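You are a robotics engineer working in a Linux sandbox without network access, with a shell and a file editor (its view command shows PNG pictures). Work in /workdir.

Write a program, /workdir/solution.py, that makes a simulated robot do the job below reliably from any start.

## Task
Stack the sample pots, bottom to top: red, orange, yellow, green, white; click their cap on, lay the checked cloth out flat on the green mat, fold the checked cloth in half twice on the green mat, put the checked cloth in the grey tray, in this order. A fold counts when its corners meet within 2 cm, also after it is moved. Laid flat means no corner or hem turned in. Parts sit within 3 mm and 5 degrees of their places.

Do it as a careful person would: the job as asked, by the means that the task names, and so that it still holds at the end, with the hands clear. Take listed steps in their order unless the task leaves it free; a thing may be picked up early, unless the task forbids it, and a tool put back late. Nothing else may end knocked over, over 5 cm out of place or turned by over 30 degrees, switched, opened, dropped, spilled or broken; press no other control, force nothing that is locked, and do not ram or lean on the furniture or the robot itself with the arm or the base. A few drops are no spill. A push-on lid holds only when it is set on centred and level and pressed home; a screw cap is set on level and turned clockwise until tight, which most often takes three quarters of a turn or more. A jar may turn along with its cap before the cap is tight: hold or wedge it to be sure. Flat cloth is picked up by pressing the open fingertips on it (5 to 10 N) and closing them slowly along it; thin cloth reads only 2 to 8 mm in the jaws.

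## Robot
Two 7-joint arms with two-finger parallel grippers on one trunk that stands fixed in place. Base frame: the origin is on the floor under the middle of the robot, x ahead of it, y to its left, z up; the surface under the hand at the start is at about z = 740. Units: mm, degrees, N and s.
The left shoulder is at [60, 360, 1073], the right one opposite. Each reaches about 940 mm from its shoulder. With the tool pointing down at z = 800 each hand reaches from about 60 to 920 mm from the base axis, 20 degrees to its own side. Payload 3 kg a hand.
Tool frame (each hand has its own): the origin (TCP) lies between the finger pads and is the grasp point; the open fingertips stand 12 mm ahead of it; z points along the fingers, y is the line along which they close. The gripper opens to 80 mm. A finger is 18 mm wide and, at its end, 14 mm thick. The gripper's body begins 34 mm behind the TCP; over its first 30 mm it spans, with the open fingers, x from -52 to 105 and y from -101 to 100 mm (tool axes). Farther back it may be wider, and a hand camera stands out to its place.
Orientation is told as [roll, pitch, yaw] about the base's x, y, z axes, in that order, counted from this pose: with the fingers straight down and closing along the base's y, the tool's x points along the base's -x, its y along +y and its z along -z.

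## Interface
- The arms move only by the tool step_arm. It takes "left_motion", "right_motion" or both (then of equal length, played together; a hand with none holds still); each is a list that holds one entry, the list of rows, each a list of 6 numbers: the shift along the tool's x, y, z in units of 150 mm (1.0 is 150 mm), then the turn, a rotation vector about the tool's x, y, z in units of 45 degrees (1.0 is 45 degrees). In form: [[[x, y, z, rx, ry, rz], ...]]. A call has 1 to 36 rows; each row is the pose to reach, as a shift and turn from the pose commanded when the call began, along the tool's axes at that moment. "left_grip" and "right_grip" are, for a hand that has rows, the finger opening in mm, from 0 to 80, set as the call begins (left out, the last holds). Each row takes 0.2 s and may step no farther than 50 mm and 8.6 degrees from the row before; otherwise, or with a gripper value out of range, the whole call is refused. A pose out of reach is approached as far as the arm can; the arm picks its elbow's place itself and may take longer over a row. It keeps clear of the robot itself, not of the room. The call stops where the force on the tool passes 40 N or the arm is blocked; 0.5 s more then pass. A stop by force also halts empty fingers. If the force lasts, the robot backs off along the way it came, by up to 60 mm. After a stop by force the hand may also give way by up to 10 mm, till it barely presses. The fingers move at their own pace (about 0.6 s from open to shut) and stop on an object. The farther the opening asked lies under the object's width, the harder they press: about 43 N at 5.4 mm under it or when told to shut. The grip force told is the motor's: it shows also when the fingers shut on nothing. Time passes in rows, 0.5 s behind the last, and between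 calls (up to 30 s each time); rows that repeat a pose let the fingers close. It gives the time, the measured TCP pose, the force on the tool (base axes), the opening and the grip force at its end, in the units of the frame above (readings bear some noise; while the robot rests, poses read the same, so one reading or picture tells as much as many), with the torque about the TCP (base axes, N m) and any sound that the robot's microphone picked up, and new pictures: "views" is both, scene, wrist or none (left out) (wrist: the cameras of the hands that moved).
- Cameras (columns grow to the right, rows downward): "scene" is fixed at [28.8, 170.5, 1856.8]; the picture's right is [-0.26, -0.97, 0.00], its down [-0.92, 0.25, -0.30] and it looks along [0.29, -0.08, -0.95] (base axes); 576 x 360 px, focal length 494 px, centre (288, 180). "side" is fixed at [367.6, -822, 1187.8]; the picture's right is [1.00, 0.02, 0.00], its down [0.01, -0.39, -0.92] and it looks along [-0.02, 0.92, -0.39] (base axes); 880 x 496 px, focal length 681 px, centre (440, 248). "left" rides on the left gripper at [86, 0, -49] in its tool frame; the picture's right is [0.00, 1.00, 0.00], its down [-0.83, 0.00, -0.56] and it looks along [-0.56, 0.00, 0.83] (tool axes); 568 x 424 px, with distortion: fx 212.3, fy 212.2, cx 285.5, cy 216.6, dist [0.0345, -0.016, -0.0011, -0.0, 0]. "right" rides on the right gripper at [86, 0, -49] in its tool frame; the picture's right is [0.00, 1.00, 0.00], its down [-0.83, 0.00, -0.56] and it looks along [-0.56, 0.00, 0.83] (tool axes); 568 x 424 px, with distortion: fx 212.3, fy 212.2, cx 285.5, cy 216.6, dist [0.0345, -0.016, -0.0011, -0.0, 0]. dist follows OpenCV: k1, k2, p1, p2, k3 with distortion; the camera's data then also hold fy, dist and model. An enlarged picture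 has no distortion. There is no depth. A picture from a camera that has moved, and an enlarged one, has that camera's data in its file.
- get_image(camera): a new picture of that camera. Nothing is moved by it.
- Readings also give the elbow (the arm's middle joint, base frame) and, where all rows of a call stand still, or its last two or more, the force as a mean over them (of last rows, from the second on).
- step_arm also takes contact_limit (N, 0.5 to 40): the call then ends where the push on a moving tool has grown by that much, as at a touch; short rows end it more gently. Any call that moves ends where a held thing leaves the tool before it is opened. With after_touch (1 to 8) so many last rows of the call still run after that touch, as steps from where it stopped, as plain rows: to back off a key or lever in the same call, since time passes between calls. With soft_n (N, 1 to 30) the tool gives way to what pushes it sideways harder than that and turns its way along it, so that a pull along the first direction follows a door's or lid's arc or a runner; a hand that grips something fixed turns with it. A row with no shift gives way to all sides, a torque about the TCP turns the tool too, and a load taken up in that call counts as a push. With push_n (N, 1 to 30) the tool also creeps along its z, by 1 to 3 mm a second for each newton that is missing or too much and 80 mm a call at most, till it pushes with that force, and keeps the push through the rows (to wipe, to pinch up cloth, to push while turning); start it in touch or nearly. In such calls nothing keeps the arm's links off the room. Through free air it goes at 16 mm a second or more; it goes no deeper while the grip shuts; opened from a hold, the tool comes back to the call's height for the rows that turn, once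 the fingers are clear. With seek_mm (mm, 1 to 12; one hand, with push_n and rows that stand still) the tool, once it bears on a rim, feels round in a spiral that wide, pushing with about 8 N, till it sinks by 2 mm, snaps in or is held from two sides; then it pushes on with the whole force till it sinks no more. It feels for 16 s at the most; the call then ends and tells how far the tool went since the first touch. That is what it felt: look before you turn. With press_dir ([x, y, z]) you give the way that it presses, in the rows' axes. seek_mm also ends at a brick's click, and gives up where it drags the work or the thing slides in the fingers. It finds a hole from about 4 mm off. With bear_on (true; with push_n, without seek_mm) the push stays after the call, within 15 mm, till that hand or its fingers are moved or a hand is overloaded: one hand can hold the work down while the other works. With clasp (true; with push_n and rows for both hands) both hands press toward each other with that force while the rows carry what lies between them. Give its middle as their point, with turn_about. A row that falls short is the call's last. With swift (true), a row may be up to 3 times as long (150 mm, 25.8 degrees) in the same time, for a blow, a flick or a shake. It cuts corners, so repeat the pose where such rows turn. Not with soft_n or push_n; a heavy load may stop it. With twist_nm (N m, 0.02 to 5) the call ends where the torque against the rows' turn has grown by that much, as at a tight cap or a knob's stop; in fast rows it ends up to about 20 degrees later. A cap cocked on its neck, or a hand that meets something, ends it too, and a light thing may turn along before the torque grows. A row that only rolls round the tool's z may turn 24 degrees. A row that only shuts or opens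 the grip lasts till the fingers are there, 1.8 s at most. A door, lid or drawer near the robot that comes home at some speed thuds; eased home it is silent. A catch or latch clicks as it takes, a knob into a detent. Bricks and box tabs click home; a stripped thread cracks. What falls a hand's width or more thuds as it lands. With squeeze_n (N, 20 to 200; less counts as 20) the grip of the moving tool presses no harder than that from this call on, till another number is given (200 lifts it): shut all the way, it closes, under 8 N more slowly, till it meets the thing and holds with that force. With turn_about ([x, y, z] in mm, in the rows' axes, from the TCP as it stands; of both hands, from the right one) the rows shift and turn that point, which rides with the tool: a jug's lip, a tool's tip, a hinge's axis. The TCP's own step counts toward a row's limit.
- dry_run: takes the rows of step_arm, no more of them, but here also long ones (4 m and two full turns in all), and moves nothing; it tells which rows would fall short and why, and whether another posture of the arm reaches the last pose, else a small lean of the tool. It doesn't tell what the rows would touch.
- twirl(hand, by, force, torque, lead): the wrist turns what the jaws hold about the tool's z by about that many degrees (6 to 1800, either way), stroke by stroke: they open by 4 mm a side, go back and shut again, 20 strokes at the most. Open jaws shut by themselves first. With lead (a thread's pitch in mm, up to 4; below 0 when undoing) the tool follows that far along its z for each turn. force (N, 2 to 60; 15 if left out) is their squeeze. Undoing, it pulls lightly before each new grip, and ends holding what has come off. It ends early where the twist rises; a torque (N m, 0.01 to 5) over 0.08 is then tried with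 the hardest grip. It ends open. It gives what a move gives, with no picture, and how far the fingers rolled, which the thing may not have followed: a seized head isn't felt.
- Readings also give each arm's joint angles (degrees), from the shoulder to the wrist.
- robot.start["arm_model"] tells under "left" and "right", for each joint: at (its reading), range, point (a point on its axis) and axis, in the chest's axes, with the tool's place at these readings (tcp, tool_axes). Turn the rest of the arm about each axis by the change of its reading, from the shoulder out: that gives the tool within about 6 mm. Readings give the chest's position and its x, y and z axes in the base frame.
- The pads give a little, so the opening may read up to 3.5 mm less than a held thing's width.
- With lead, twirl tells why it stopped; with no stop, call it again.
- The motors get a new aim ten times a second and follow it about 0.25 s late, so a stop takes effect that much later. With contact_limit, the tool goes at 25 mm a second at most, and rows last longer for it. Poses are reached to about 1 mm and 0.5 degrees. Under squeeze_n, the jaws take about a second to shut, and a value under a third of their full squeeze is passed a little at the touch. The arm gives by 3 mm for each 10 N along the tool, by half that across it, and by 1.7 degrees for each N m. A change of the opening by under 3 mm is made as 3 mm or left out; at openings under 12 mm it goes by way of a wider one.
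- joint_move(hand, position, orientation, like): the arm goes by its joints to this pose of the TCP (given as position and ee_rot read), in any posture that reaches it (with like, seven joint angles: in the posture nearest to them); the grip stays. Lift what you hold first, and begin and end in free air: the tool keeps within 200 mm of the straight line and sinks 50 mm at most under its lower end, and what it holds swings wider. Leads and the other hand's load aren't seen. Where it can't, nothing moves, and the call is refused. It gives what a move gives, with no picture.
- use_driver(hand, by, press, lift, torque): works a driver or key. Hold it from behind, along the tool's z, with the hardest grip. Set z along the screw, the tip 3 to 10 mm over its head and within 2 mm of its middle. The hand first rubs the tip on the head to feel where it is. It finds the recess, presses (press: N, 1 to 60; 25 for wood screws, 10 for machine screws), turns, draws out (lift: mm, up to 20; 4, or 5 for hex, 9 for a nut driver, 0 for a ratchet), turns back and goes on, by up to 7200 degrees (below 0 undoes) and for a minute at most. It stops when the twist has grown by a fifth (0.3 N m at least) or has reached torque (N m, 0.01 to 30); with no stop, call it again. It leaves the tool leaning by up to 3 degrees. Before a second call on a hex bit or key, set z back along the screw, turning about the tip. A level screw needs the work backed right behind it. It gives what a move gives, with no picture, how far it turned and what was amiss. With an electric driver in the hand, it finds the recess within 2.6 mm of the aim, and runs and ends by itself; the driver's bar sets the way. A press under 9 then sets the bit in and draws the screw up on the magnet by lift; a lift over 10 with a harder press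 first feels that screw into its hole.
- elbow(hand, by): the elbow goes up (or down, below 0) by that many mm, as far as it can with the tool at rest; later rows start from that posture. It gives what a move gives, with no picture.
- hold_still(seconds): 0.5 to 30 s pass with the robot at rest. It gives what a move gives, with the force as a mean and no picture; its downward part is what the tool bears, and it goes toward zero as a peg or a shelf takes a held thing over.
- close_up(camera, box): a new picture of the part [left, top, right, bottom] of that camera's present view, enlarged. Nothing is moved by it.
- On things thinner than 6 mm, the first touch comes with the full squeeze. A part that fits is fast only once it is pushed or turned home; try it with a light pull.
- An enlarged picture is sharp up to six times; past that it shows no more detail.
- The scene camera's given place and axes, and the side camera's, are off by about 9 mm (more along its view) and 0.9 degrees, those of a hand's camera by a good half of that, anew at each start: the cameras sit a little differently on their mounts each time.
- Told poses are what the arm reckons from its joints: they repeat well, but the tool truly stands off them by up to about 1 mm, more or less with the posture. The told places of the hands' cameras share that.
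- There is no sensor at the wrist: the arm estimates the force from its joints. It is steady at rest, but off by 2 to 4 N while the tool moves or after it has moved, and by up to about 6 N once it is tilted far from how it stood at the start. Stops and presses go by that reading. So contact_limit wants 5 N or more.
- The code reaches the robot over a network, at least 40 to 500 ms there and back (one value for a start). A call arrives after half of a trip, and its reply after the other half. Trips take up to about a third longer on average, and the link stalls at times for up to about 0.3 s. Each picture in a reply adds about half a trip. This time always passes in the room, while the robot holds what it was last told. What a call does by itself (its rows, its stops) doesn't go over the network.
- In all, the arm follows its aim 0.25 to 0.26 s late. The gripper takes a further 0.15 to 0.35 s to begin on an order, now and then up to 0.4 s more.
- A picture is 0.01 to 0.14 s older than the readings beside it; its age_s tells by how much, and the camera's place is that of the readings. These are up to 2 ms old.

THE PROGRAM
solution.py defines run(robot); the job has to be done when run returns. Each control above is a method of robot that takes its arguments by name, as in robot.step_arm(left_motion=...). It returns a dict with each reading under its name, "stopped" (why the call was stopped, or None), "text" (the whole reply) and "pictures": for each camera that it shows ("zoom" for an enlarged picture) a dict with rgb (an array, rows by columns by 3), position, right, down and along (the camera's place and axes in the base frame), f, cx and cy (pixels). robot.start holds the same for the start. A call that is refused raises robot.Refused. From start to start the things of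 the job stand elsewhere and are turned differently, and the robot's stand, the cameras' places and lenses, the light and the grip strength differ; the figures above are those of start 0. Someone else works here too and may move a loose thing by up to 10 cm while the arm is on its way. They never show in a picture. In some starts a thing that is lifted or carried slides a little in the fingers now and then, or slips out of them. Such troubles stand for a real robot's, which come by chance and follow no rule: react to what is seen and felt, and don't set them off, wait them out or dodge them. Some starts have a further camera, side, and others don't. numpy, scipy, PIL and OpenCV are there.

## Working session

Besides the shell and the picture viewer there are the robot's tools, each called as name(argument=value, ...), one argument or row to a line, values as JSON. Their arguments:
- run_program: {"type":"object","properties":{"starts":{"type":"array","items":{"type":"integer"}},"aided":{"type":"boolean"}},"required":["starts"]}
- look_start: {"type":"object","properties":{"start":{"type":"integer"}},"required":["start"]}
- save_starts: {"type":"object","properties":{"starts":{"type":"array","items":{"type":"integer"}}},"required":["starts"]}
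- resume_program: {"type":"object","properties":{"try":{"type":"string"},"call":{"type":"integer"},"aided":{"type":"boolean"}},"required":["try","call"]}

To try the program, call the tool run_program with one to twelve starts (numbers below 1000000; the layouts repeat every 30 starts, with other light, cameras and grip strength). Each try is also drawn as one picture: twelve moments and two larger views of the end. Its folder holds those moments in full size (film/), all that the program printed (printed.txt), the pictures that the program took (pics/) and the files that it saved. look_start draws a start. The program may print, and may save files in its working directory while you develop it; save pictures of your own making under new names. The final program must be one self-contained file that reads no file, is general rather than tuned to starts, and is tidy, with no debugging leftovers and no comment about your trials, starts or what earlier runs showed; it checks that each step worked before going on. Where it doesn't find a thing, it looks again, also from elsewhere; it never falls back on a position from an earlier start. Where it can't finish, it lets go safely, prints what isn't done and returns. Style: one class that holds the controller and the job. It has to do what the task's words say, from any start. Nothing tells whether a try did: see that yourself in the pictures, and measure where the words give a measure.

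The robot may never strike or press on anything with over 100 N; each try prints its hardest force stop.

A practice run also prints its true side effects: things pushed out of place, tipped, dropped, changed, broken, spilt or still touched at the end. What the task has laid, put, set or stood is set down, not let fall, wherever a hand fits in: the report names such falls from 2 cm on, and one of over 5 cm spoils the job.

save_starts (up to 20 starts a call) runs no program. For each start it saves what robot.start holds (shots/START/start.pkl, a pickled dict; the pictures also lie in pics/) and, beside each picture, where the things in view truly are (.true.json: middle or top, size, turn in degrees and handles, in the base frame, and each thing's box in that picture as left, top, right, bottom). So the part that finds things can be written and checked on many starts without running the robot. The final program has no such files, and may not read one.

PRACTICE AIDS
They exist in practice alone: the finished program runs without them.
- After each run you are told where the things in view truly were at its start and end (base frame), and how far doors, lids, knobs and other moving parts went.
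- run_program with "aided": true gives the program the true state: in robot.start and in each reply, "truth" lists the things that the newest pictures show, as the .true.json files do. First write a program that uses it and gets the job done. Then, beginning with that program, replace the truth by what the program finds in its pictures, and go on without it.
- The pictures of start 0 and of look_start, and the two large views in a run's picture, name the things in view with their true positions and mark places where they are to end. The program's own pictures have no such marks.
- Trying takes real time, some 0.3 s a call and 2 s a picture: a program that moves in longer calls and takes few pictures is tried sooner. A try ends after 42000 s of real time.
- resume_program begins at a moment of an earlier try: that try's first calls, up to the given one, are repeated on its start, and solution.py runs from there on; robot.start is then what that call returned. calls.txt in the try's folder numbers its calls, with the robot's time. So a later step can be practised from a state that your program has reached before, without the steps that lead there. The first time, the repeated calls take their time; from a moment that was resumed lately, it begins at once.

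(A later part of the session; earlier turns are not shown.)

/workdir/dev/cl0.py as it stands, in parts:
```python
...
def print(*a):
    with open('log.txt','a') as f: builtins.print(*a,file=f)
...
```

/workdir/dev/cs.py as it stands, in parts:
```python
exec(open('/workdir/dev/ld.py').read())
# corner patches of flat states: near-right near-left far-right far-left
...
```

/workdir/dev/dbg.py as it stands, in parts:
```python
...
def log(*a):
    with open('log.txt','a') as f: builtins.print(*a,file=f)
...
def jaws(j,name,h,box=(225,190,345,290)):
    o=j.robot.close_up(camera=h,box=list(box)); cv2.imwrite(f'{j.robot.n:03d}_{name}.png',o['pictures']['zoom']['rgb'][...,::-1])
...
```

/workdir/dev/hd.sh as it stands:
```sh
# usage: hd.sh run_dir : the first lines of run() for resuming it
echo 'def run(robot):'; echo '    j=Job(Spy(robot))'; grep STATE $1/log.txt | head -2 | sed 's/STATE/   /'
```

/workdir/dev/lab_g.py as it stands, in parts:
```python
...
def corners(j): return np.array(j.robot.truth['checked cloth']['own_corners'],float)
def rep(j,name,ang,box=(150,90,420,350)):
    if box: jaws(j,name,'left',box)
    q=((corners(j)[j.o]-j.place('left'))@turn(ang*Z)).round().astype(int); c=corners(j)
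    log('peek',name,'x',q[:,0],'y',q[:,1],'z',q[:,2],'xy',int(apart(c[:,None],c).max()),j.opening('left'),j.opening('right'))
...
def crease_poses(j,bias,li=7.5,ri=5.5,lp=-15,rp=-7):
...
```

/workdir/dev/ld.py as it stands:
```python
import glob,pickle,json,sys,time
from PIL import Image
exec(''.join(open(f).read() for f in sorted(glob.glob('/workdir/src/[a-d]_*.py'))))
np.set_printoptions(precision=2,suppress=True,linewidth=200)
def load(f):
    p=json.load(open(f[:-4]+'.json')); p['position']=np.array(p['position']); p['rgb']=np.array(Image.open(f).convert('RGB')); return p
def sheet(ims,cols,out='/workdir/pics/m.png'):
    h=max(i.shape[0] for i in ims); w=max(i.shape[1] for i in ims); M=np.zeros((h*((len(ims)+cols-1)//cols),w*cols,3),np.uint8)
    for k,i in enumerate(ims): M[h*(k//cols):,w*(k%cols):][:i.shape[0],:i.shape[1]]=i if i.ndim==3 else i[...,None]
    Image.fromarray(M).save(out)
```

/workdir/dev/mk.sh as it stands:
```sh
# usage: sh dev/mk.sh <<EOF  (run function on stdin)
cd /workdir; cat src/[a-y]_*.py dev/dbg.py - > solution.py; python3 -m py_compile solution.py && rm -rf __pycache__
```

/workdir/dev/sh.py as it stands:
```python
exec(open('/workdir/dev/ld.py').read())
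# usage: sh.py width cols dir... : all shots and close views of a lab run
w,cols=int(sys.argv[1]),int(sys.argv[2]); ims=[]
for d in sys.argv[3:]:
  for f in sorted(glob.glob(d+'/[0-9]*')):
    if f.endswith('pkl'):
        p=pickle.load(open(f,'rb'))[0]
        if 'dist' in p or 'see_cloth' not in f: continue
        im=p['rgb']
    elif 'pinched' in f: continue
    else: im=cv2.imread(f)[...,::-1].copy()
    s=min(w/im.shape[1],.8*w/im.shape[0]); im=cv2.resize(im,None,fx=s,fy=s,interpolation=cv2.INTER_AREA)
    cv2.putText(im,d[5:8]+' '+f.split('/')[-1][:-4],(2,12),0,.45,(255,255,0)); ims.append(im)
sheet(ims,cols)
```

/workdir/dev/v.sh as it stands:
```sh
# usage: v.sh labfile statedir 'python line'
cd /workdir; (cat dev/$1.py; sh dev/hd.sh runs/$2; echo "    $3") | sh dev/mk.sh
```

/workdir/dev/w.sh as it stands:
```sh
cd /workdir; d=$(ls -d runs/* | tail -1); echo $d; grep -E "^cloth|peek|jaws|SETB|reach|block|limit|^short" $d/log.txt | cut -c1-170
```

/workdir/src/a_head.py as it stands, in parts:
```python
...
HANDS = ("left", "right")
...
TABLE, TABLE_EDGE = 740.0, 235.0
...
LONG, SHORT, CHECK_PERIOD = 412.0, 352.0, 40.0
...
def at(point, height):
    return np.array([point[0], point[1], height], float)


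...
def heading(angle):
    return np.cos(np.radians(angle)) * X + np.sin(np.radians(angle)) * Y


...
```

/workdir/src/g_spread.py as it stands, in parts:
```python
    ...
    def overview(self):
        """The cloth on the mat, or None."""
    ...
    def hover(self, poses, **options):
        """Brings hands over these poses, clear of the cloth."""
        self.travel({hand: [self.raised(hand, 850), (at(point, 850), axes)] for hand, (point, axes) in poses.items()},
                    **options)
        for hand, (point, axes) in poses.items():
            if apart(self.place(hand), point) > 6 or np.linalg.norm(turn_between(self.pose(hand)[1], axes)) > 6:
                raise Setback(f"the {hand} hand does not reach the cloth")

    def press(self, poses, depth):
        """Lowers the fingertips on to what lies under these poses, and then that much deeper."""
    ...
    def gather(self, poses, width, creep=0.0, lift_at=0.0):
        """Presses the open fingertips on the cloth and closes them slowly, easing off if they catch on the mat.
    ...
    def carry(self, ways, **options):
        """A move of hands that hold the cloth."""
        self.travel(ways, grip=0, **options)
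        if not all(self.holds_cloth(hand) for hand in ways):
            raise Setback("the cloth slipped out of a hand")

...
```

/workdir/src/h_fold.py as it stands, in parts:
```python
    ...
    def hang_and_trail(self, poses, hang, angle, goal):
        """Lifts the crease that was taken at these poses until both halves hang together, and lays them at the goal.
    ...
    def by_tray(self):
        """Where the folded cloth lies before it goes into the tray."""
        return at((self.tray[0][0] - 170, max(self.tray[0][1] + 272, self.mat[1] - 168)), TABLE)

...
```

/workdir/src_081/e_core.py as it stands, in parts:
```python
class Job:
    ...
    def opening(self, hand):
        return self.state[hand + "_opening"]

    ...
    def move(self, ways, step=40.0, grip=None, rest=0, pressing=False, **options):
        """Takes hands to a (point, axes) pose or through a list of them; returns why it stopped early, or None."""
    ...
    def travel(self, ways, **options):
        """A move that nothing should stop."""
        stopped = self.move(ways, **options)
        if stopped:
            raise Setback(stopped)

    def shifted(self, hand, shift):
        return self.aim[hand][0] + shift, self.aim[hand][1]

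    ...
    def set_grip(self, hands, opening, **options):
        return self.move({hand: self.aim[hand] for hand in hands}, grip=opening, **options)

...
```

View /workdir/pics/m.png

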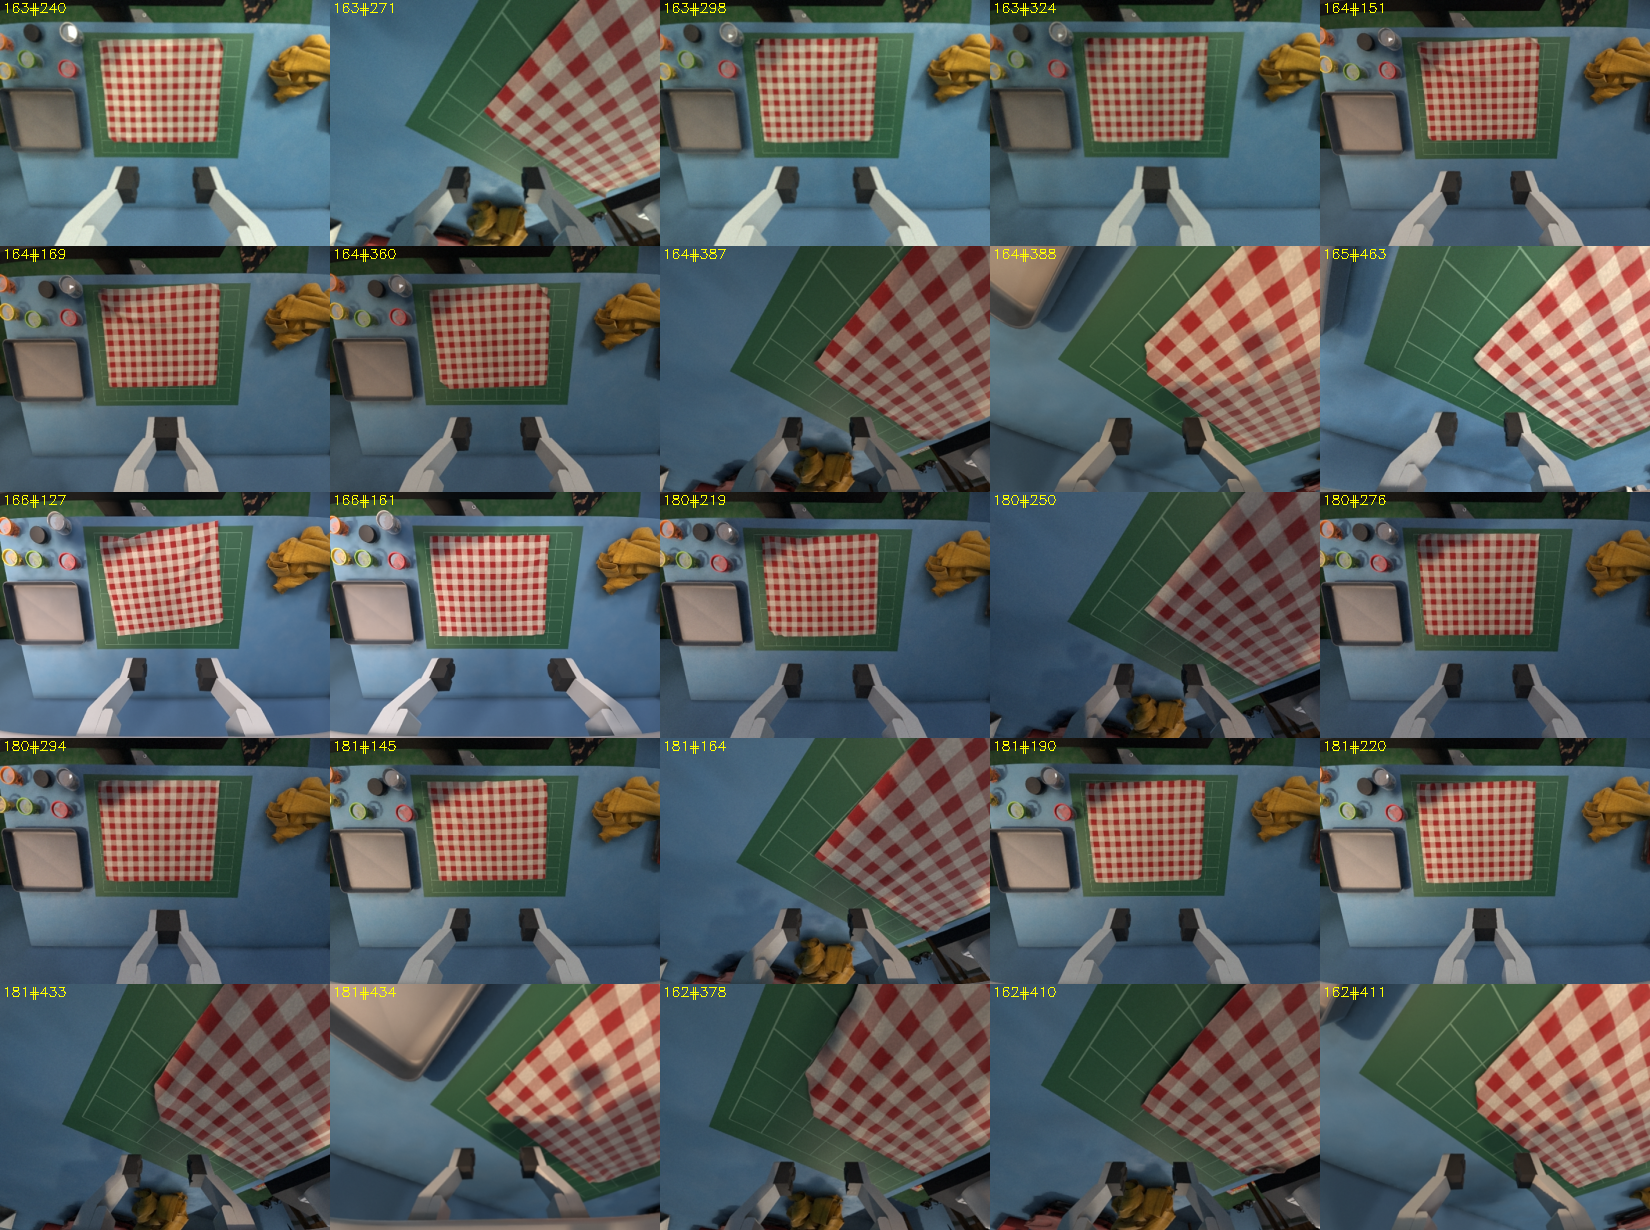

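```bash
cd /workdir && python3 dev/cs.py runs/096_*; cat > dev/f1.py <<'E'
import sys,re,numpy as np
np.set_printoptions(linewidth=200)
C=lambda m:np.array(eval(re.search(r'\[\[.*\]\]',m).group(0)),float)
V=lambda s:np.array([float(v) for v in s.split()])
I=lambda a:np.round(a).astype(int)
print('order: far-left near-left (top half), far-right near-right (bottom half); end = top minus bottom (along, across) far; near')
for d in sys.argv[1:]:
    L=open(d+'/log.txt').read().split('\n')
    for i,l in enumerate(L):
        if l.startswith('DO fold_first'):
            a=C(next(m for m in L[i::-1] if m.startswith('cloth'))); c=a-a.mean(0)
            o=[np.argmax(c[:,0]*x+c[:,1]*y) for x,y in ((1,1),(-1,1),(1,-1),(-1,-1))]; a=a[o]
            print(d[5:8],d[-3:],'shear',I(np.linalg.norm((a[0]-a[3])[:2])-np.linalg.norm((a[1]-a[2])[:2])),'z',I(a[:,2]-740),end=' '); P=None
            for m in L[i:]:
                g=re.search(r' l\[([^\]]*)\] \[([^\]]*)\]',m)
                if g:
                    p=V(g.group(1))
                    if P is None and m.split()[2].startswith('gather'):
                        P=p; t=np.radians(V(g.group(2))[2]); R=np.array([[np.cos(t),-np.sin(t)],[np.sin(t),np.cos(t)]])
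                        print('L',abs(I((a[:,:2]-P[:2])@R)[:,1]),end=' ')
                if m.startswith('jaws'): print(m[5:],end=' ')
                if m.startswith('peek pinched'): print(I(abs((C(m)[o,:2]-a[:,:2])@R)[:,1]),end=' ')
                if m.startswith('cloth'):
                    b=C(m)[o]; u=(b[2]-b[3])[:2]; u/=np.linalg.norm(u); R=np.array([[-u[1],u[0]],[u[0],u[1]]]); print('end',*I((b[:2]-b[2:])[:,:2]@R),end=''); break
            print()
E
python3 dev/f1.py runs/096_*
```

```text
order: far-left near-left (top half), far-right near-right (bottom half); end = top minus bottom (along, across) far; near
096 161 shear -4 z [ 7  1  1 19] LIFT_AT 15 L [212 189 202 194] 2.2 2.7 [19 16 14 26] end [-3 -9] [-12  -7]
096 163 shear -17 z [ 1  9  1 20] LIFT_AT 15 L [204 202 206 188] 2.3 11.3 [21 15 17 21] end [-5  6] [15  9]
096 164 shear -1 z [ 1  6 10 16] LIFT_AT 19 L [203 201 206 200] 2.5 2.3 [18 17 18 16] end [-4 -2] [-6  2]
096 166 shear -3 z [9 6 1 1] LIFT_AT 23 L [205 203 204 200] 2.5 2.5 [22 14 28 11] end [ 15 -18] [ -2 -13]
096 167 shear -10 z [1 1 2 2] LIFT_AT 23 L [203 209 211 200] 2.2 2.3 [12 19 17 16] end [-3 -9] [-3 -3]
096 167 shear 9 z [ 3 18 12 11] LIFT_AT 19 L [206 199 202 200] 2.7 2.4 [30 15 36 11] end [-3  2] [-8 11]
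096 180 shear -10 z [ 1  7  1 11] LIFT_AT 19 L [204 207 205 195] 2.3 2.3 [17 12 14 30] end [-7 11] [37 19]
096 181 shear -18 z [10  1  1  6] LIFT_AT 19 L [201 210 209 194] 2.4 2.4 [18 16 18 14] end [-6 -9] [ 2 -6]
096 183 shear 13 z [ 4  1 18 20] LIFT_AT 19 L [211 192 198 191] 3.2 2.5 [17 12 19 10] end [ 31 -18] [-10  -5]
096 183 shear -2 z [ 3  1  5 16] LIFT_AT 15 L [202 204 206 197] 2.8 2.5 [36 12 32 14] 
```

View /workdir/pics/m.png

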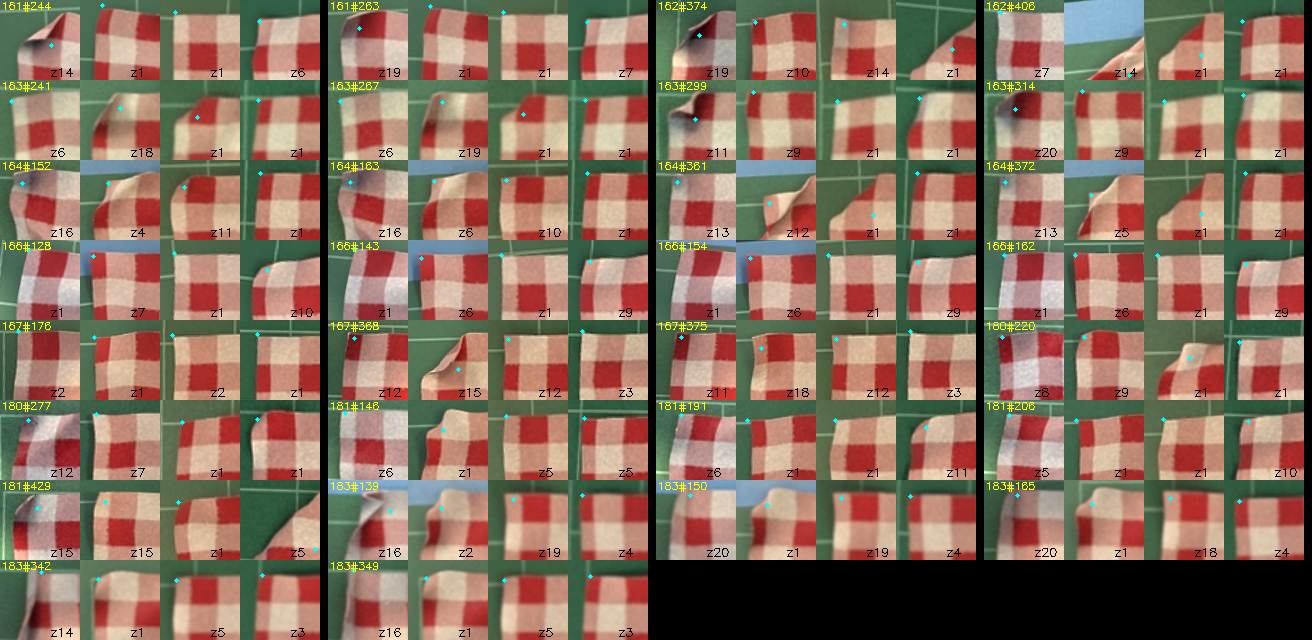

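```bash
cd /workdir && ls runs/090*; python3 - <<'E'
import cv2,glob,numpy as np
fs=sorted(glob.glob('runs/090*/0*.png'))[1:]
ims=[cv2.convertScaleAbs(cv2.resize(cv2.imread(f),(360,390)),alpha=1.8) for f in fs]; ims+=[ims[0]*0]*(8-len(ims))
cv2.imwrite('pics/m.png',np.vstack([np.hstack(ims[:4]),np.hstack(ims[4:8])]))
E
```

```text
006_before.png
024_gath.png
026_up.png
028_up.png
029_up.png
031_up.png
033_up.png
034_all.png
calls.txt
film
film.png
log.txt
pics
printed.txt
solution.py
```

View /workdir/pics/m.png

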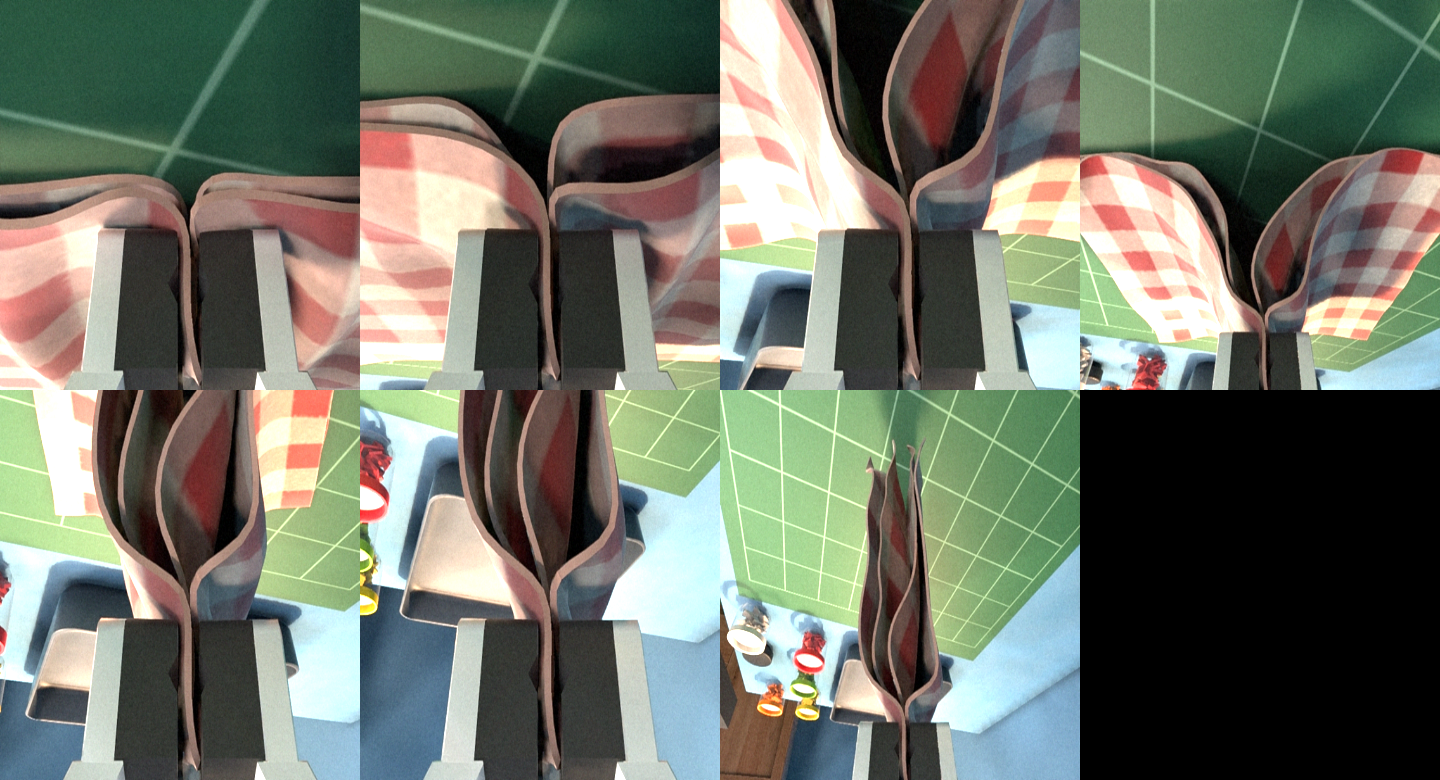

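```bash
cd /workdir && cat >> dev/lab_g.py <<'E'
def almost(j,stop,relax=0,W=60):
    poses,angle=crease_poses(j,1,17,11,-12,-12); B=(205,225,365,375)
    j.hover(poses,grip=W,squeeze_n=200)
    pressed=j.press(poses,3); rep(j,'press',angle,B)
    for o in np.linspace(W,stop,8)[1:]: j.move(pressed,grip=o,pressing=True)
    rep(j,'stop',angle,B)
    j.move({h:(p+7*Z,a) for h,(p,a) in pressed.items()},step=3); rep(j,'lift',angle,B)
    if relax: j.set_grip(poses,relax); rep(j,'relax',angle,B)
    j.set_grip(poses,0,squeeze_n=20,rest=3); rep(j,'shut',angle,B)
    j.carry({h:j.shifted(h,185*Z) for h in HANDS},step=15); rep(j,'up',angle,B); rep(j,'up',angle)
E
sh dev/v.sh lab_g 081_start158 'almost(j,8)'
```

```text
(no output)
```

resume_program(
  try="081_start158",
  call=160,
  aided=true,
)

```text
start 158: the program ran to its end; ended at 353 s after 24 calls; force stops 0; side effects: checked cloth is still touched; picture: runs/097_start158/film.png
truly, at the start (base frame, mm): red sample pot middle [397.0, 17.0, 760.0], turned -23.0 degrees; orange sample pot middle [322.0, -185.0, 760.0], turned -80.0 degrees; yellow sample pot middle [404.0, -174.0, 760.0], turned 61.0 degrees; green sample pot middle [391.0, -77.0, 760.0], turned -114.0 degrees; white sample pot middle [302.0, 39.0, 760.0], turned -103.0 degrees; black pot cap middle [299.0, -55.0, 748.0], turned -153.0 degrees; checked cloth middle [486.0, 278.0, 764.0], its own corners [[459.0, 250.0, 741.0], [525.0, 181.0, 741.0], [432.0, 258.0, 772.0], [423.0, 429.0, 741.0]], 17% lying open; green mat top [498.0, 345.0, 740.0], turned -90.0 degrees; grey tray top [573.0, -95.0, 744.0], turned -90.0 degrees; grey tray middle [573.0, -95.0, 755.0], turned -90.0 degrees
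truly, at the end (base frame, mm): red sample pot middle [398.0, 15.0, 760.0], turned -24.0 degrees; orange sample pot middle [322.0, -185.0, 760.0], turned -80.0 degrees; yellow sample pot middle [404.0, -174.0, 760.0], turned 61.0 degrees; green sample pot middle [391.0, -77.0, 760.0], turned -114.0 degrees; white sample pot middle [302.0, 33.0, 760.0], turned -100.0 degrees; black pot cap middle [299.0, -55.0, 748.0], turned -153.0 degrees; checked cloth middle [494.0, 246.0, 857.0], its own corners [[459.0, 326.0, 753.0], [456.0, 333.0, 785.0], [470.0, 342.0, 791.0], [444.0, 326.0, 773.0]], 6% lying open; green mat top [498.0, 345.0, 740.0], turned -90.0 degrees; grey tray top [573.0, -95.0, 744.0], turned -90.0 degrees; grey tray middle [573.0, -95.0, 755.0], turned -90.0 degrees
```

```bash
cd /workdir && sh dev/w.sh; sh dev/v.sh lab_g 081_start158 'almost(j,0,8)'
```

```text
runs/097_start158
cloth 0.527 [211 213 360 363] 0.994 [9, 7, 7] [[295, 275, 745], [626, 397, 741], [626, 394, 752], [301, 274, 751]] 0.51 top753 d[8, 11, 346, 347, 351, 352]
peek press x [ 174  175 -178 -173] y [13 16 18 15] z [ -4 -15 -11  -5] xy 352 60.4 60.2
peek stop x [ 145  145 -164 -157] y [16 19 10  7] z [ -4 -15 -12  -4] xy 309 7.1 12.2
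peek lift x [ 146  146 -168 -161] y [16 19  9  6] z [ -9 -20 -17  -9] xy 313 7.3 12.1
peek shut x [ 145  146 -168 -160] y [17 19  9  8] z [ -9 -20 -17  -9] xy 313 4.2 12.4
peek up x [  3 -14 -16 -34] y [19 16  8 12] z [-154 -159 -191 -169] xy 37 4.2 12.4
peek up x [23 11 18 -3] y [19 17  6 14] z [-153 -160 -190 -172] xy 26 4.2 12.4
```

resume_program(
  try="081_start158",
  call=160,
  aided=true,
)

```text
start 158: the program ran to its end; ended at 352 s after 26 calls; force stops 0; side effects: checked cloth is still touched; picture: runs/098_start158/film.png
truly, at the start (base frame, mm): red sample pot middle [397.0, 17.0, 760.0], turned -23.0 degrees; orange sample pot middle [322.0, -185.0, 760.0], turned -80.0 degrees; yellow sample pot middle [404.0, -174.0, 760.0], turned 61.0 degrees; green sample pot middle [391.0, -77.0, 760.0], turned -114.0 degrees; white sample pot middle [302.0, 39.0, 760.0], turned -103.0 degrees; black pot cap middle [299.0, -55.0, 748.0], turned -153.0 degrees; checked cloth middle [486.0, 278.0, 764.0], its own corners [[459.0, 250.0, 741.0], [525.0, 181.0, 741.0], [432.0, 258.0, 772.0], [423.0, 429.0, 741.0]], 17% lying open; green mat top [498.0, 345.0, 740.0], turned -90.0 degrees; grey tray top [573.0, -95.0, 744.0], turned -90.0 degrees; grey tray middle [573.0, -95.0, 755.0], turned -90.0 degrees
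truly, at the end (base frame, mm): red sample pot middle [398.0, 15.0, 760.0], turned -24.0 degrees; orange sample pot middle [322.0, -185.0, 760.0], turned -80.0 degrees; yellow sample pot middle [404.0, -174.0, 760.0], turned 61.0 degrees; green sample pot middle [391.0, -77.0, 760.0], turned -114.0 degrees; white sample pot middle [302.0, 33.0, 760.0], turned -100.0 degrees; black pot cap middle [299.0, -55.0, 748.0], turned -153.0 degrees; checked cloth middle [493.0, 244.0, 856.0], its own corners [[456.0, 322.0, 750.0], [455.0, 329.0, 781.0], [468.0, 338.0, 788.0], [443.0, 323.0, 771.0]], 5% lying open; green mat top [498.0, 345.0, 740.0], turned -90.0 degrees; grey tray top [573.0, -95.0, 744.0], turned -90.0 degrees; grey tray middle [573.0, -95.0, 755.0], turned -90.0 degrees
```

```bash
cd /workdir && sh dev/w.sh; rm runs/098*/*.pkl; python3 dev/sh.py 260 7 runs/097* runs/098*
```

```text
runs/098_start158
cloth 0.527 [211 213 359 364] 0.994 [9, 7, 7] [[295, 275, 745], [626, 397, 741], [626, 394, 752], [301, 274, 751]] 0.51 top753 d[8, 11, 346, 347, 351, 352]
peek press x [ 173  174 -178 -173] y [13 16 17 14] z [ -5 -16 -12  -6] xy 352 60.2 60.2
peek stop x [ 146  147 -165 -157] y [16 18 14 12] z [ -5 -16 -13  -5] xy 311 4.2 11.1
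peek lift x [ 146  146 -166 -158] y [16 18 14 12] z [ -9 -20 -17  -9] xy 312 4.2 11.1
peek relax x [ 146  146 -167 -159] y [15 18 14 12] z [ -9 -20 -17  -9] xy 313 8.5 12.1
peek shut x [ 144  146 -166 -159] y [16 19 13 11] z [ -9 -20 -17  -9] xy 311 3.7 12.1
peek up x [  2 -15 -19 -28] y [16 11  6 11] z [-157 -164 -195 -174] xy 30 3.7 12.1
peek up x [27 11 15 -4] y [15 12  4 12] z [-155 -165 -195 -176] xy 31 3.7 12.1
```

View /workdir/pics/m.png

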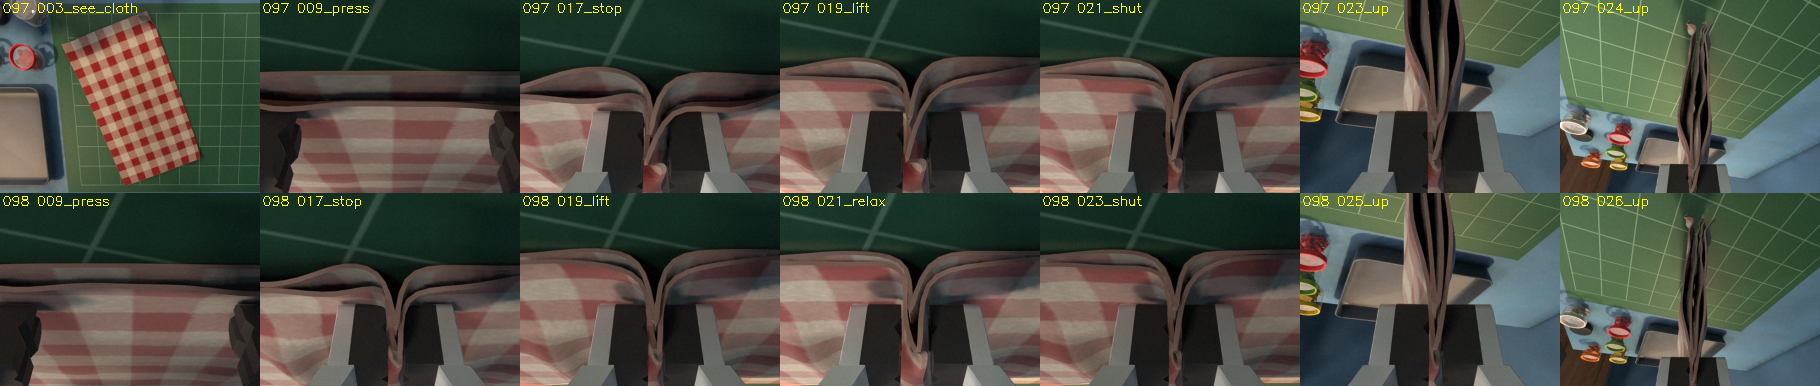

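```bash
cd /workdir && for s in 166 167 180 183; do echo == $s; awk '/^DO fold_first/{f=1} /^cloth/{f=0} f' runs/096_start$s/log.txt | grep -E "gather<|hover<take|peek pinched" | sed -E 's/\[ *-?[0-9.]+ +-?[0-9.]+ +([0-9.]+) *\] \[[^]]*\]/ \1/g; s/j3=-?[0-9]+//g; s/<take_crease//' | awk '{print}' | grep -vE "o[345][0-9]\.[0-9] g. +r" | cut -c1-150 ; done
```

```text
== 166
#174 400.4 gather l 754.3 F5.4 o29.8 g1  r 754. F7.8 o29.4 g1  
#175 402.1 gather l 754.3 F5.5 o26.0 g2  r 754.1 F7.3 o26.7 g1  
#176 403.8 gather l 754.3 F5.6 o22.3 g1  r 754.1 F7.6 o23.2 g1  
#177 405.1 gather l 758.1 F-1.0 o22.0 g0  r 757. F-0.3 o22.6 g0  
#178 407.0 gather l 758.3 F-0.7 o2.5 g28  r 757.2 F-0.4 o2.5 g28  
peek pinched  757, [322, 76, 741], [311, 454, 745], [659, 453, 749]] 0.91 top760 d[348, 354, 359, 378, 505, 512]
== 167
#188 328.9 gather l 753.1 F6.6 o28.9 g1  r 753.4 F8.6 o28.5 g1  
#189 330.1 gather l 753.1 F6.1 o26.1 g1  r 753.4 F8.3 o25.7 g1  
#190 331.1 gather l 753.1 F5.0 o22.3 g1  r 753.5 F8.3 o22.0 g1  
#191 331.9 gather l 756.3 F-1.3 o22.1 g0  r 756.2 F-1.8 o21.7 g0  
#192 333.8 gather l 756.8 F-0.9 o2.2 g39  r 756.4 F-1.9 o2.3 g39  
peek pinched  756, [301, 72, 742], [291, 446, 741], [643, 455, 741]] 0.92 top758 d[352, 352, 374, 385, 513, 521]
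#386 696.2 gather l 753.1 F4.8 o29.7 g1  r 753.5 F7.1 o30.0 g1  
#387 698.1 gather l 753.2 F5.4 o25.8 g0  r 753.5 F6.6 o25.1 g1  
#388 699.3 gather l 752.9 F5.8 o22.0 g1  r 753.5 F8.8 o22.3 g1  
#389 700.5 gather l 752.9 F6.5 o18.4 g2  r 753.5 F7.2 o17.7 g1  
#390 702.0 gather l 756.3 F-0.3 o18.0 g0  r 757. F-1.5 o17.4 g0  
#391 708.4 gather l 756.9 F1.1 o2.6 g39  r 757. F-1.4 o2.6 g9  
#392 709.7 gather l 756.7 F2.1 o2.7 g20  r 757.1 F-1.3 o2.4 g19  
peek pinched  756, [318, 453, 758], [321, 80, 751], [667, 111, 752]] 0.89 top763 d[342, 346, 347, 373, 488, 506]
== 180
#307 527.9 gather l 754.5 F4.8 o26.9 g1  r 753.9 F6.1 o26.9 g0  
#308 529.1 gather l 754.5 F4.7 o23.0 g0  r 753.9 F8.1 o22.2 g1  
#309 530.3 gather l 754.5 F4.7 o18.7 g2  r 753.9 F6.5 o18.7 g1  
#310 531.1 gather l 758. F-1.8 o17.9 g0  r 756.7 F-1.2 o18.3 g0  
#311 532.8 gather l 758.1 F-1.9 o2.3 g35  r 757. F-0.7 o2.3 g35  
peek pinched  757, [647, 451, 741], [642, 74, 741], [295, 96, 751]] 0.9 top763 d[347, 350, 360, 377, 500, 514]
== 183
#177 382.7 gather l 754.2 F6.4 o27.0 g1  r 754. F5.6 o26.8 g1  
#178 384.2 gather l 754.2 F5.8 o22.5 g0  r 754. F5.5 o22.0 g0  
#179 385.8 gather l 754.2 F6.1 o19.2 g2  r 753.9 F7.0 o18.8 g2  
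#180 387.0 gather l 757.2 F0.0 o18.5 g0  r 756.5 F-1.8 o18.0 g0  
#181 388.6 gather l 760.8 F6.3 o3.2 g20  r 756.8 F-2.0 o2.5 g20  
peek pinched  756, [658, 63, 758], [662, 436, 744], [317, 423, 741]] 0.92 top762 d[345, 347, 361, 373, 496, 513]
#360 777.1 gather l 753.8 F5.7 o27.5 g1  r 754.1 F4.0 o28.2 g1  
#361 778.6 gather l 753.8 F5.8 o23.8 g1  r 754. F4.3 o23.5 g0  
#362 780.2 gather l 753.8 F5.7 o19.5 g0  r 754. F4.2 o19.2 g1  
#363 781.8 gather l 753.8 F5.8 o14.8 g1  r 754.1 F3.8 o15.5 g3  
#364 783.1 gather l 757.6 F0.2 o14.2 g0  r 756.4 F-2.1 o14.0 g0  stopped in row 1 (right hand): the held thing left the tool
#365 784.8 gather l 758. F0.9 o2.8 g21  r 757.9 F-2.7 o2.5 g20  
peek pinched  757, [661, 65, 745], [664, 406, 743], [313, 427, 741]] 0.89 top761 d[341, 351, 353, 375, 502, 502]
```

```bash
cd /workdir && python3 - <<'E'
exec(open('dev/ld.py').read())
ims=[]
for f in sorted(glob.glob('runs/096_*/*pinched.png')):
    if any(k in f for k in ('166/179','167/194','167/393','180/312','183/182','183/366')):
        im=cv2.convertScaleAbs(cv2.imread(f)[130:400,:,::-1],alpha=1.5); cv2.putText(im,f[14:22],(2,12),0,.45,(255,255,0)); ims.append(im)
sheet(ims,3)
E
grep -A3 -E "^#(365|392) " runs/096_start183/log.txt runs/096_start167/log.txt | grep peek; grep -B1 "DO fold_first" runs/096_start183/log.txt runs/096_start167/log.txt | grep cloth
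```

```text
runs/096_start183/log.txt-peek pinched [316 235 757] [[308, 52, 757], [661, 65, 745], [664, 406, 743], [313, 427, 741]] 0.89 top761 d[341, 351, 353, 375, 502, 502]
runs/096_start167/log.txt-peek pinched [635 277 756] [[664, 453, 743], [318, 453, 758], [321, 80, 751], [667, 111, 752]] 0.89 top763 d[342, 346, 347, 373, 488, 506]
runs/096_start183/log.txt-cloth 1.021 [422 410 361 351] 0.997 [8, 7, 5] [[311, 52, 760], [655, 44, 758], [660, 453, 744], [315, 435, 741]] 0.99 top760 d[344, 345, 383, 409, 518, 531]
runs/096_start183/log.txt-cloth 1.03 [420 415 359 356] 0.998 [6, 5, 5] [[299, 38, 756], [650, 33, 745], [650, 442, 743], [299, 439, 741]] 0.99 top756 d[351, 351, 401, 409, 535, 536]
runs/096_start167/log.txt-cloth 1.021 [419 416 355 356] 0.996 [5, 5, 3] [[652, 53, 742], [299, 56, 742], [294, 465, 741], [643, 467, 741]] 0.99 top747 d[349, 353, 409, 414, 535, 545]
runs/096_start167/log.txt-cloth 1.023 [416 419 355 356] 0.997 [5, 4, 3] [[648, 483, 743], [304, 468, 758], [308, 69, 751], [654, 75, 752]] 0.99 top758 d[344, 346, 399, 408, 526, 535]
```

View /workdir/pics/m.png

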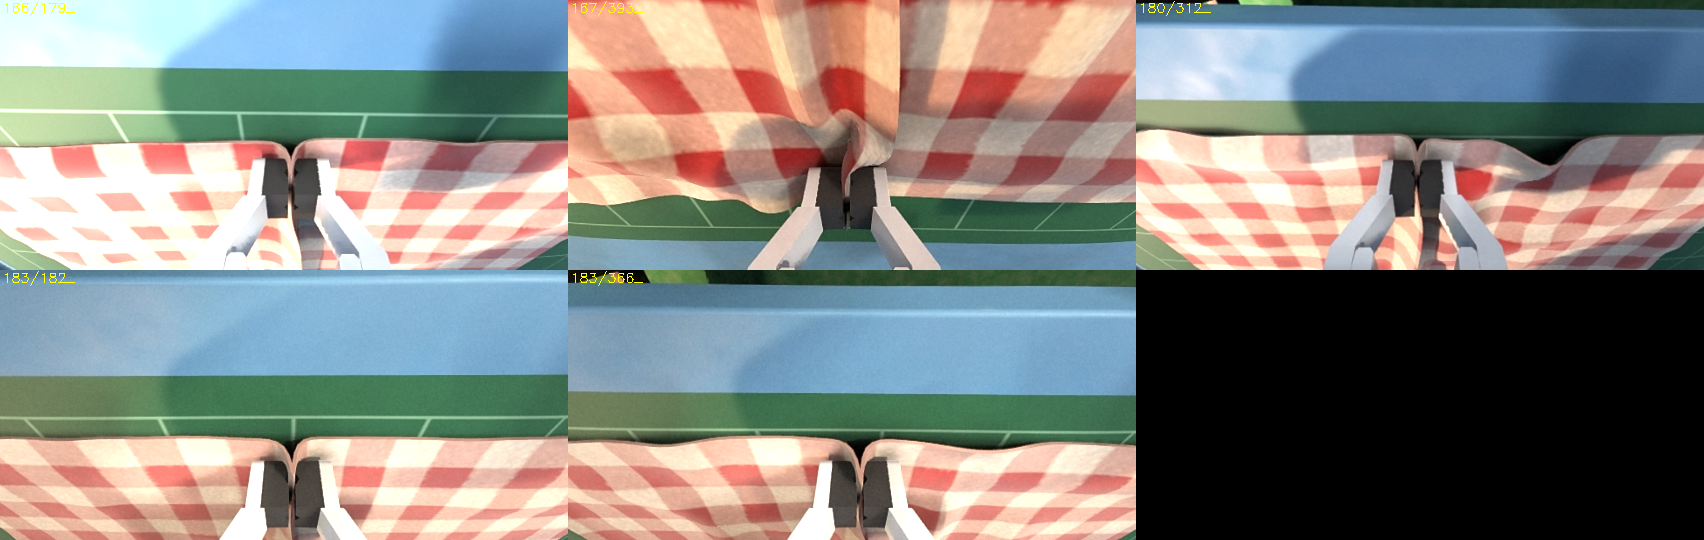

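```bash
cd /workdir && cat >> dev/lab_g.py <<'E'
def relax(j,hand):
    j.set_grip([hand],j.opening(hand)+4); j.set_grip([hand],0,squeeze_n=20,rest=3)
def varb(j,up=45,pull=70,G=50,h=6,W=70):
    poses,angle=crease_poses(j,1,16,11,-12,-7); B=(165,200,405,380); out=heading(angle+90)
    def pose(hand,pulled,height): return poses[hand][0]-pulled*out+height*Z,poses[hand][1]
    j.hover({'right':poses['right']},grip=W,squeeze_n=200)
    j.gather({'right':(*poses['right'],0*X)},W); jaws(j,'r','right',B)
    j.move({'right':pose('right',0,7)}); relax(j,'right'); jaws(j,'r','right',B)
    j.travel({'left':[pose('left',-60,150),pose('left',0,60),pose('left',0,h+4)]},grip=G,squeeze_n=200); rep(j,'astride',angle,B)
    j.travel({'right':[pose('right',0,up),pose('right',pull,up)],'left':[pose('left',0,h+4),pose('left',pull,h)]},step=8); rep(j,'pulled',angle,B); rep(j,'pulled',angle,(0,130,568,400))
    for o in (35,22,12): j.set_grip(['left'],o)
    j.set_grip(['left'],0,squeeze_n=20,rest=3); rep(j,'shut',angle,B)
    j.hang_and_trail({'left':pose('left',pull,0),'right':pose('right',pull,10)},SHORT/2-38,angle,at((490,max(j.by_tray[1],150)),TABLE))
    j.overview(); q=corners(j)[j.o]; log('peek end',(q-q.mean(0)).T.round())
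E
sh dev/v.sh lab_g 081_start158 'varb(j)'
```

```text
(no output)
```

resume_program(
  try="081_start158",
  call=160,
  aided=true,
)

```text
start 158: the program ran to its end; ended at 402 s after 47 calls; force stops 0; side effects: none; picture: runs/099_start158/film.png
truly, at the start (base frame, mm): red sample pot middle [397.0, 17.0, 760.0], turned -23.0 degrees; orange sample pot middle [322.0, -185.0, 760.0], turned -80.0 degrees; yellow sample pot middle [404.0, -174.0, 760.0], turned 61.0 degrees; green sample pot middle [391.0, -77.0, 760.0], turned -114.0 degrees; white sample pot middle [302.0, 39.0, 760.0], turned -103.0 degrees; black pot cap middle [299.0, -55.0, 748.0], turned -153.0 degrees; checked cloth middle [486.0, 278.0, 764.0], its own corners [[459.0, 250.0, 741.0], [525.0, 181.0, 741.0], [432.0, 258.0, 772.0], [423.0, 429.0, 741.0]], 17% lying open; green mat top [498.0, 345.0, 740.0], turned -90.0 degrees; grey tray top [573.0, -95.0, 744.0], turned -90.0 degrees; grey tray middle [573.0, -95.0, 755.0], turned -90.0 degrees
truly, at the end (base frame, mm): red sample pot middle [398.0, 15.0, 760.0], turned -24.0 degrees; orange sample pot middle [322.0, -185.0, 760.0], turned -80.0 degrees; yellow sample pot middle [404.0, -174.0, 760.0], turned 61.0 degrees; green sample pot middle [391.0, -77.0, 760.0], turned -114.0 degrees; white sample pot middle [302.0, 33.0, 760.0], turned -100.0 degrees; black pot cap middle [299.0, -55.0, 748.0], turned -153.0 degrees; checked cloth middle [444.0, 183.0, 744.0], its own corners [[358.0, 280.0, 742.0], [375.0, 288.0, 749.0], [380.0, 290.0, 741.0], [377.0, 280.0, 758.0]], 27% lying open; green mat top [498.0, 345.0, 740.0], turned -90.0 degrees; grey tray top [573.0, -95.0, 744.0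], turned -90.0 degrees; grey tray middle [573.0, -95.0, 755.0], turned -90.0 degrees
```

```bash
cd /workdir && sh dev/w.sh; d=$(ls -d runs/* | tail -1); python3 dev/sh.py 330 5 $d
```

```text
runs/099_start158
cloth 0.527 [211 213 360 363] 0.994 [9, 7, 7] [[295, 275, 745], [626, 397, 741], [626, 394, 752], [301, 274, 751]] 0.51 top753 d[8, 11, 346, 347, 351, 352]
peek astride x [ 173  174 -171 -166] y [-17 -14 -13 -16] z [-11 -23 -20 -13] xy 345 50.3 4.8
peek pulled x [ 124  124 -135 -130] y [11 15  7  3] z [ -8 -18 -16  -8] xy 259 50.3 4.8
peek pulled x [ 124  124 -135 -130] y [11 15  7  3] z [ -8 -18 -16  -8] xy 259 50.3 4.8
peek shut x [ 114  114 -126 -111] y [14 17 10 11] z [ -8 -19 -16  -9] xy 240 4.6 4.8
jaws 4.6 4.8
cloth 0.278 [212 222 188 187] 0.984 [17, 5, 2] [[358, 280, 742], [375, 288, 749], [380, 290, 741], [377, 280, 758]] 0.27 top761 d[9, 12, 19, 20, 24, 24]
peek end [[  8.   2. -14.   4.]
```

View /workdir/pics/m.png

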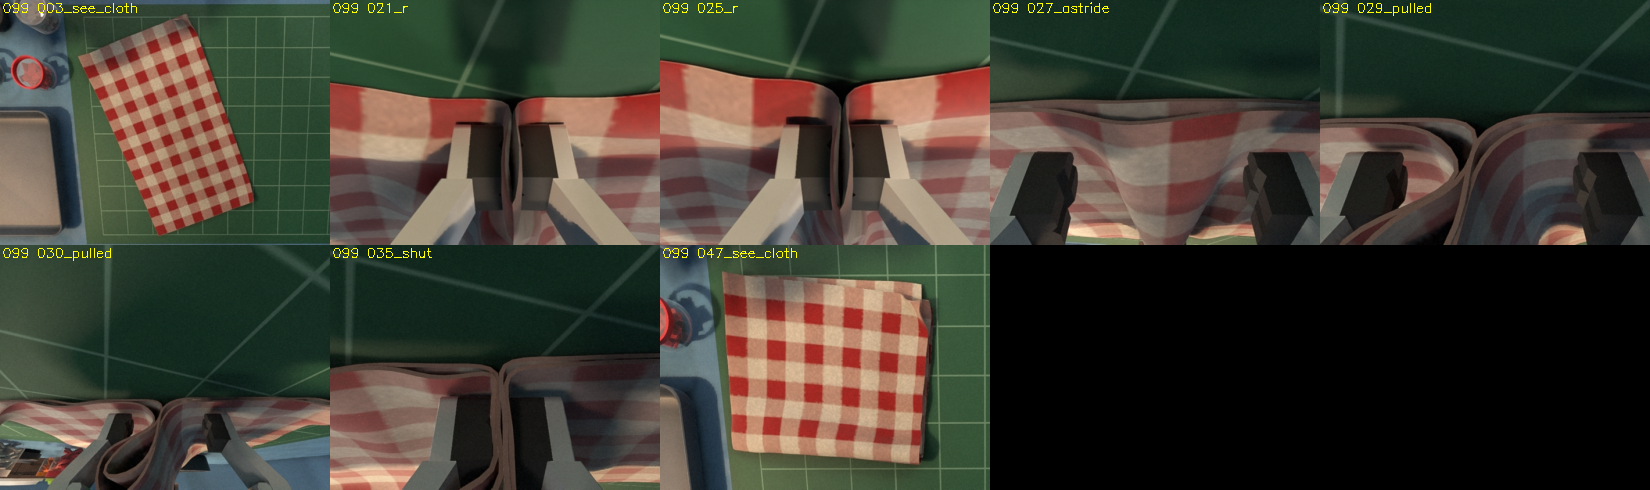

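```bash
cd /workdir && python3 - <<'E'
s=open('dev/lab_g.py').read()
s=s.replace("def almost(j,stop,relax=0,W=60):\n    poses,angle=crease_poses(j,1,17,11,-12,-12)","def almost(j,stop,relax=0,W=60,lean=(-12,-12),li=17):\n    poses,angle=crease_poses(j,1,li,11,*lean)")
s+='''
def varc(j,up=30,steps=((14,40),(28,30),(42,22),(56,16)),h=5,W=60):
    poses,angle=crease_poses(j,1,14,11,-12,-7); B=(165,200,405,380); out=heading(angle+90)
    def pose(hand,pulled,height): return poses[hand][0]-(pulled+(hand=='left')*4)*out+height*Z,poses[hand][1]
    j.hover({'right':poses['right']},grip=W,squeeze_n=200)
    j.gather({'right':(*poses['right'],0*X)},W)
    j.move({'right':pose('right',0,7)}); relax(j,'right')
    j.travel({'left':[pose('left',-60,150),pose('left',0,60),pose('left',0,h+4)]},grip=50,squeeze_n=200)
    j.travel({'right':pose('right',0,up)},step=8); rep(j,'astride',angle,B)
    for pull,G in steps:
        j.travel({'right':pose('right',pull,up),'left':pose('left',pull,h)},step=4,grip=G); rep(j,'pulled',angle,B)
    j.set_grip(['left'],0,squeeze_n=20,rest=3); rep(j,'shut',angle,B)
    j.carry({h:pose(h,pull,195) for h in HANDS},step=15); rep(j,'up',angle)
'''
open('dev/lab_g.py','w').write(s)
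E
sh dev/v.sh lab_g 081_start158 'almost(j,0,8,lean=(0,-24))'
```

```text
(no output)
```

resume_program(
  try="081_start158",
  call=160,
  aided=true,
)

```text
start 158: the program ran to its end; ended at 352 s after 26 calls; force stops 0; side effects: checked cloth is still touched; picture: runs/100_start158/film.png
truly, at the start (base frame, mm): red sample pot middle [397.0, 17.0, 760.0], turned -23.0 degrees; orange sample pot middle [322.0, -185.0, 760.0], turned -80.0 degrees; yellow sample pot middle [404.0, -174.0, 760.0], turned 61.0 degrees; green sample pot middle [391.0, -77.0, 760.0], turned -114.0 degrees; white sample pot middle [302.0, 39.0, 760.0], turned -103.0 degrees; black pot cap middle [299.0, -55.0, 748.0], turned -153.0 degrees; checked cloth middle [486.0, 278.0, 764.0], its own corners [[459.0, 250.0, 741.0], [525.0, 181.0, 741.0], [432.0, 258.0, 772.0], [423.0, 429.0, 741.0]], 17% lying open; green mat top [498.0, 345.0, 740.0], turned -90.0 degrees; grey tray top [573.0, -95.0, 744.0], turned -90.0 degrees; grey tray middle [573.0, -95.0, 755.0], turned -90.0 degrees
truly, at the end (base frame, mm): red sample pot middle [398.0, 15.0, 760.0], turned -24.0 degrees; orange sample pot middle [322.0, -185.0, 760.0], turned -80.0 degrees; yellow sample pot middle [404.0, -174.0, 760.0], turned 61.0 degrees; green sample pot middle [391.0, -77.0, 760.0], turned -114.0 degrees; white sample pot middle [302.0, 33.0, 760.0], turned -100.0 degrees; black pot cap middle [299.0, -55.0, 748.0], turned -153.0 degrees; checked cloth middle [495.0, 246.0, 859.0], its own corners [[458.0, 327.0, 753.0], [457.0, 333.0, 785.0], [475.0, 339.0, 788.0], [443.0, 340.0, 792.0]], 5% lying open; green mat top [498.0, 345.0, 740.0], turned -90.0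 degrees; grey tray top [573.0, -95.0, 744.0], turned -90.0 degrees; grey tray middle [573.0, -95.0, 755.0], turned -90.0 degrees
```

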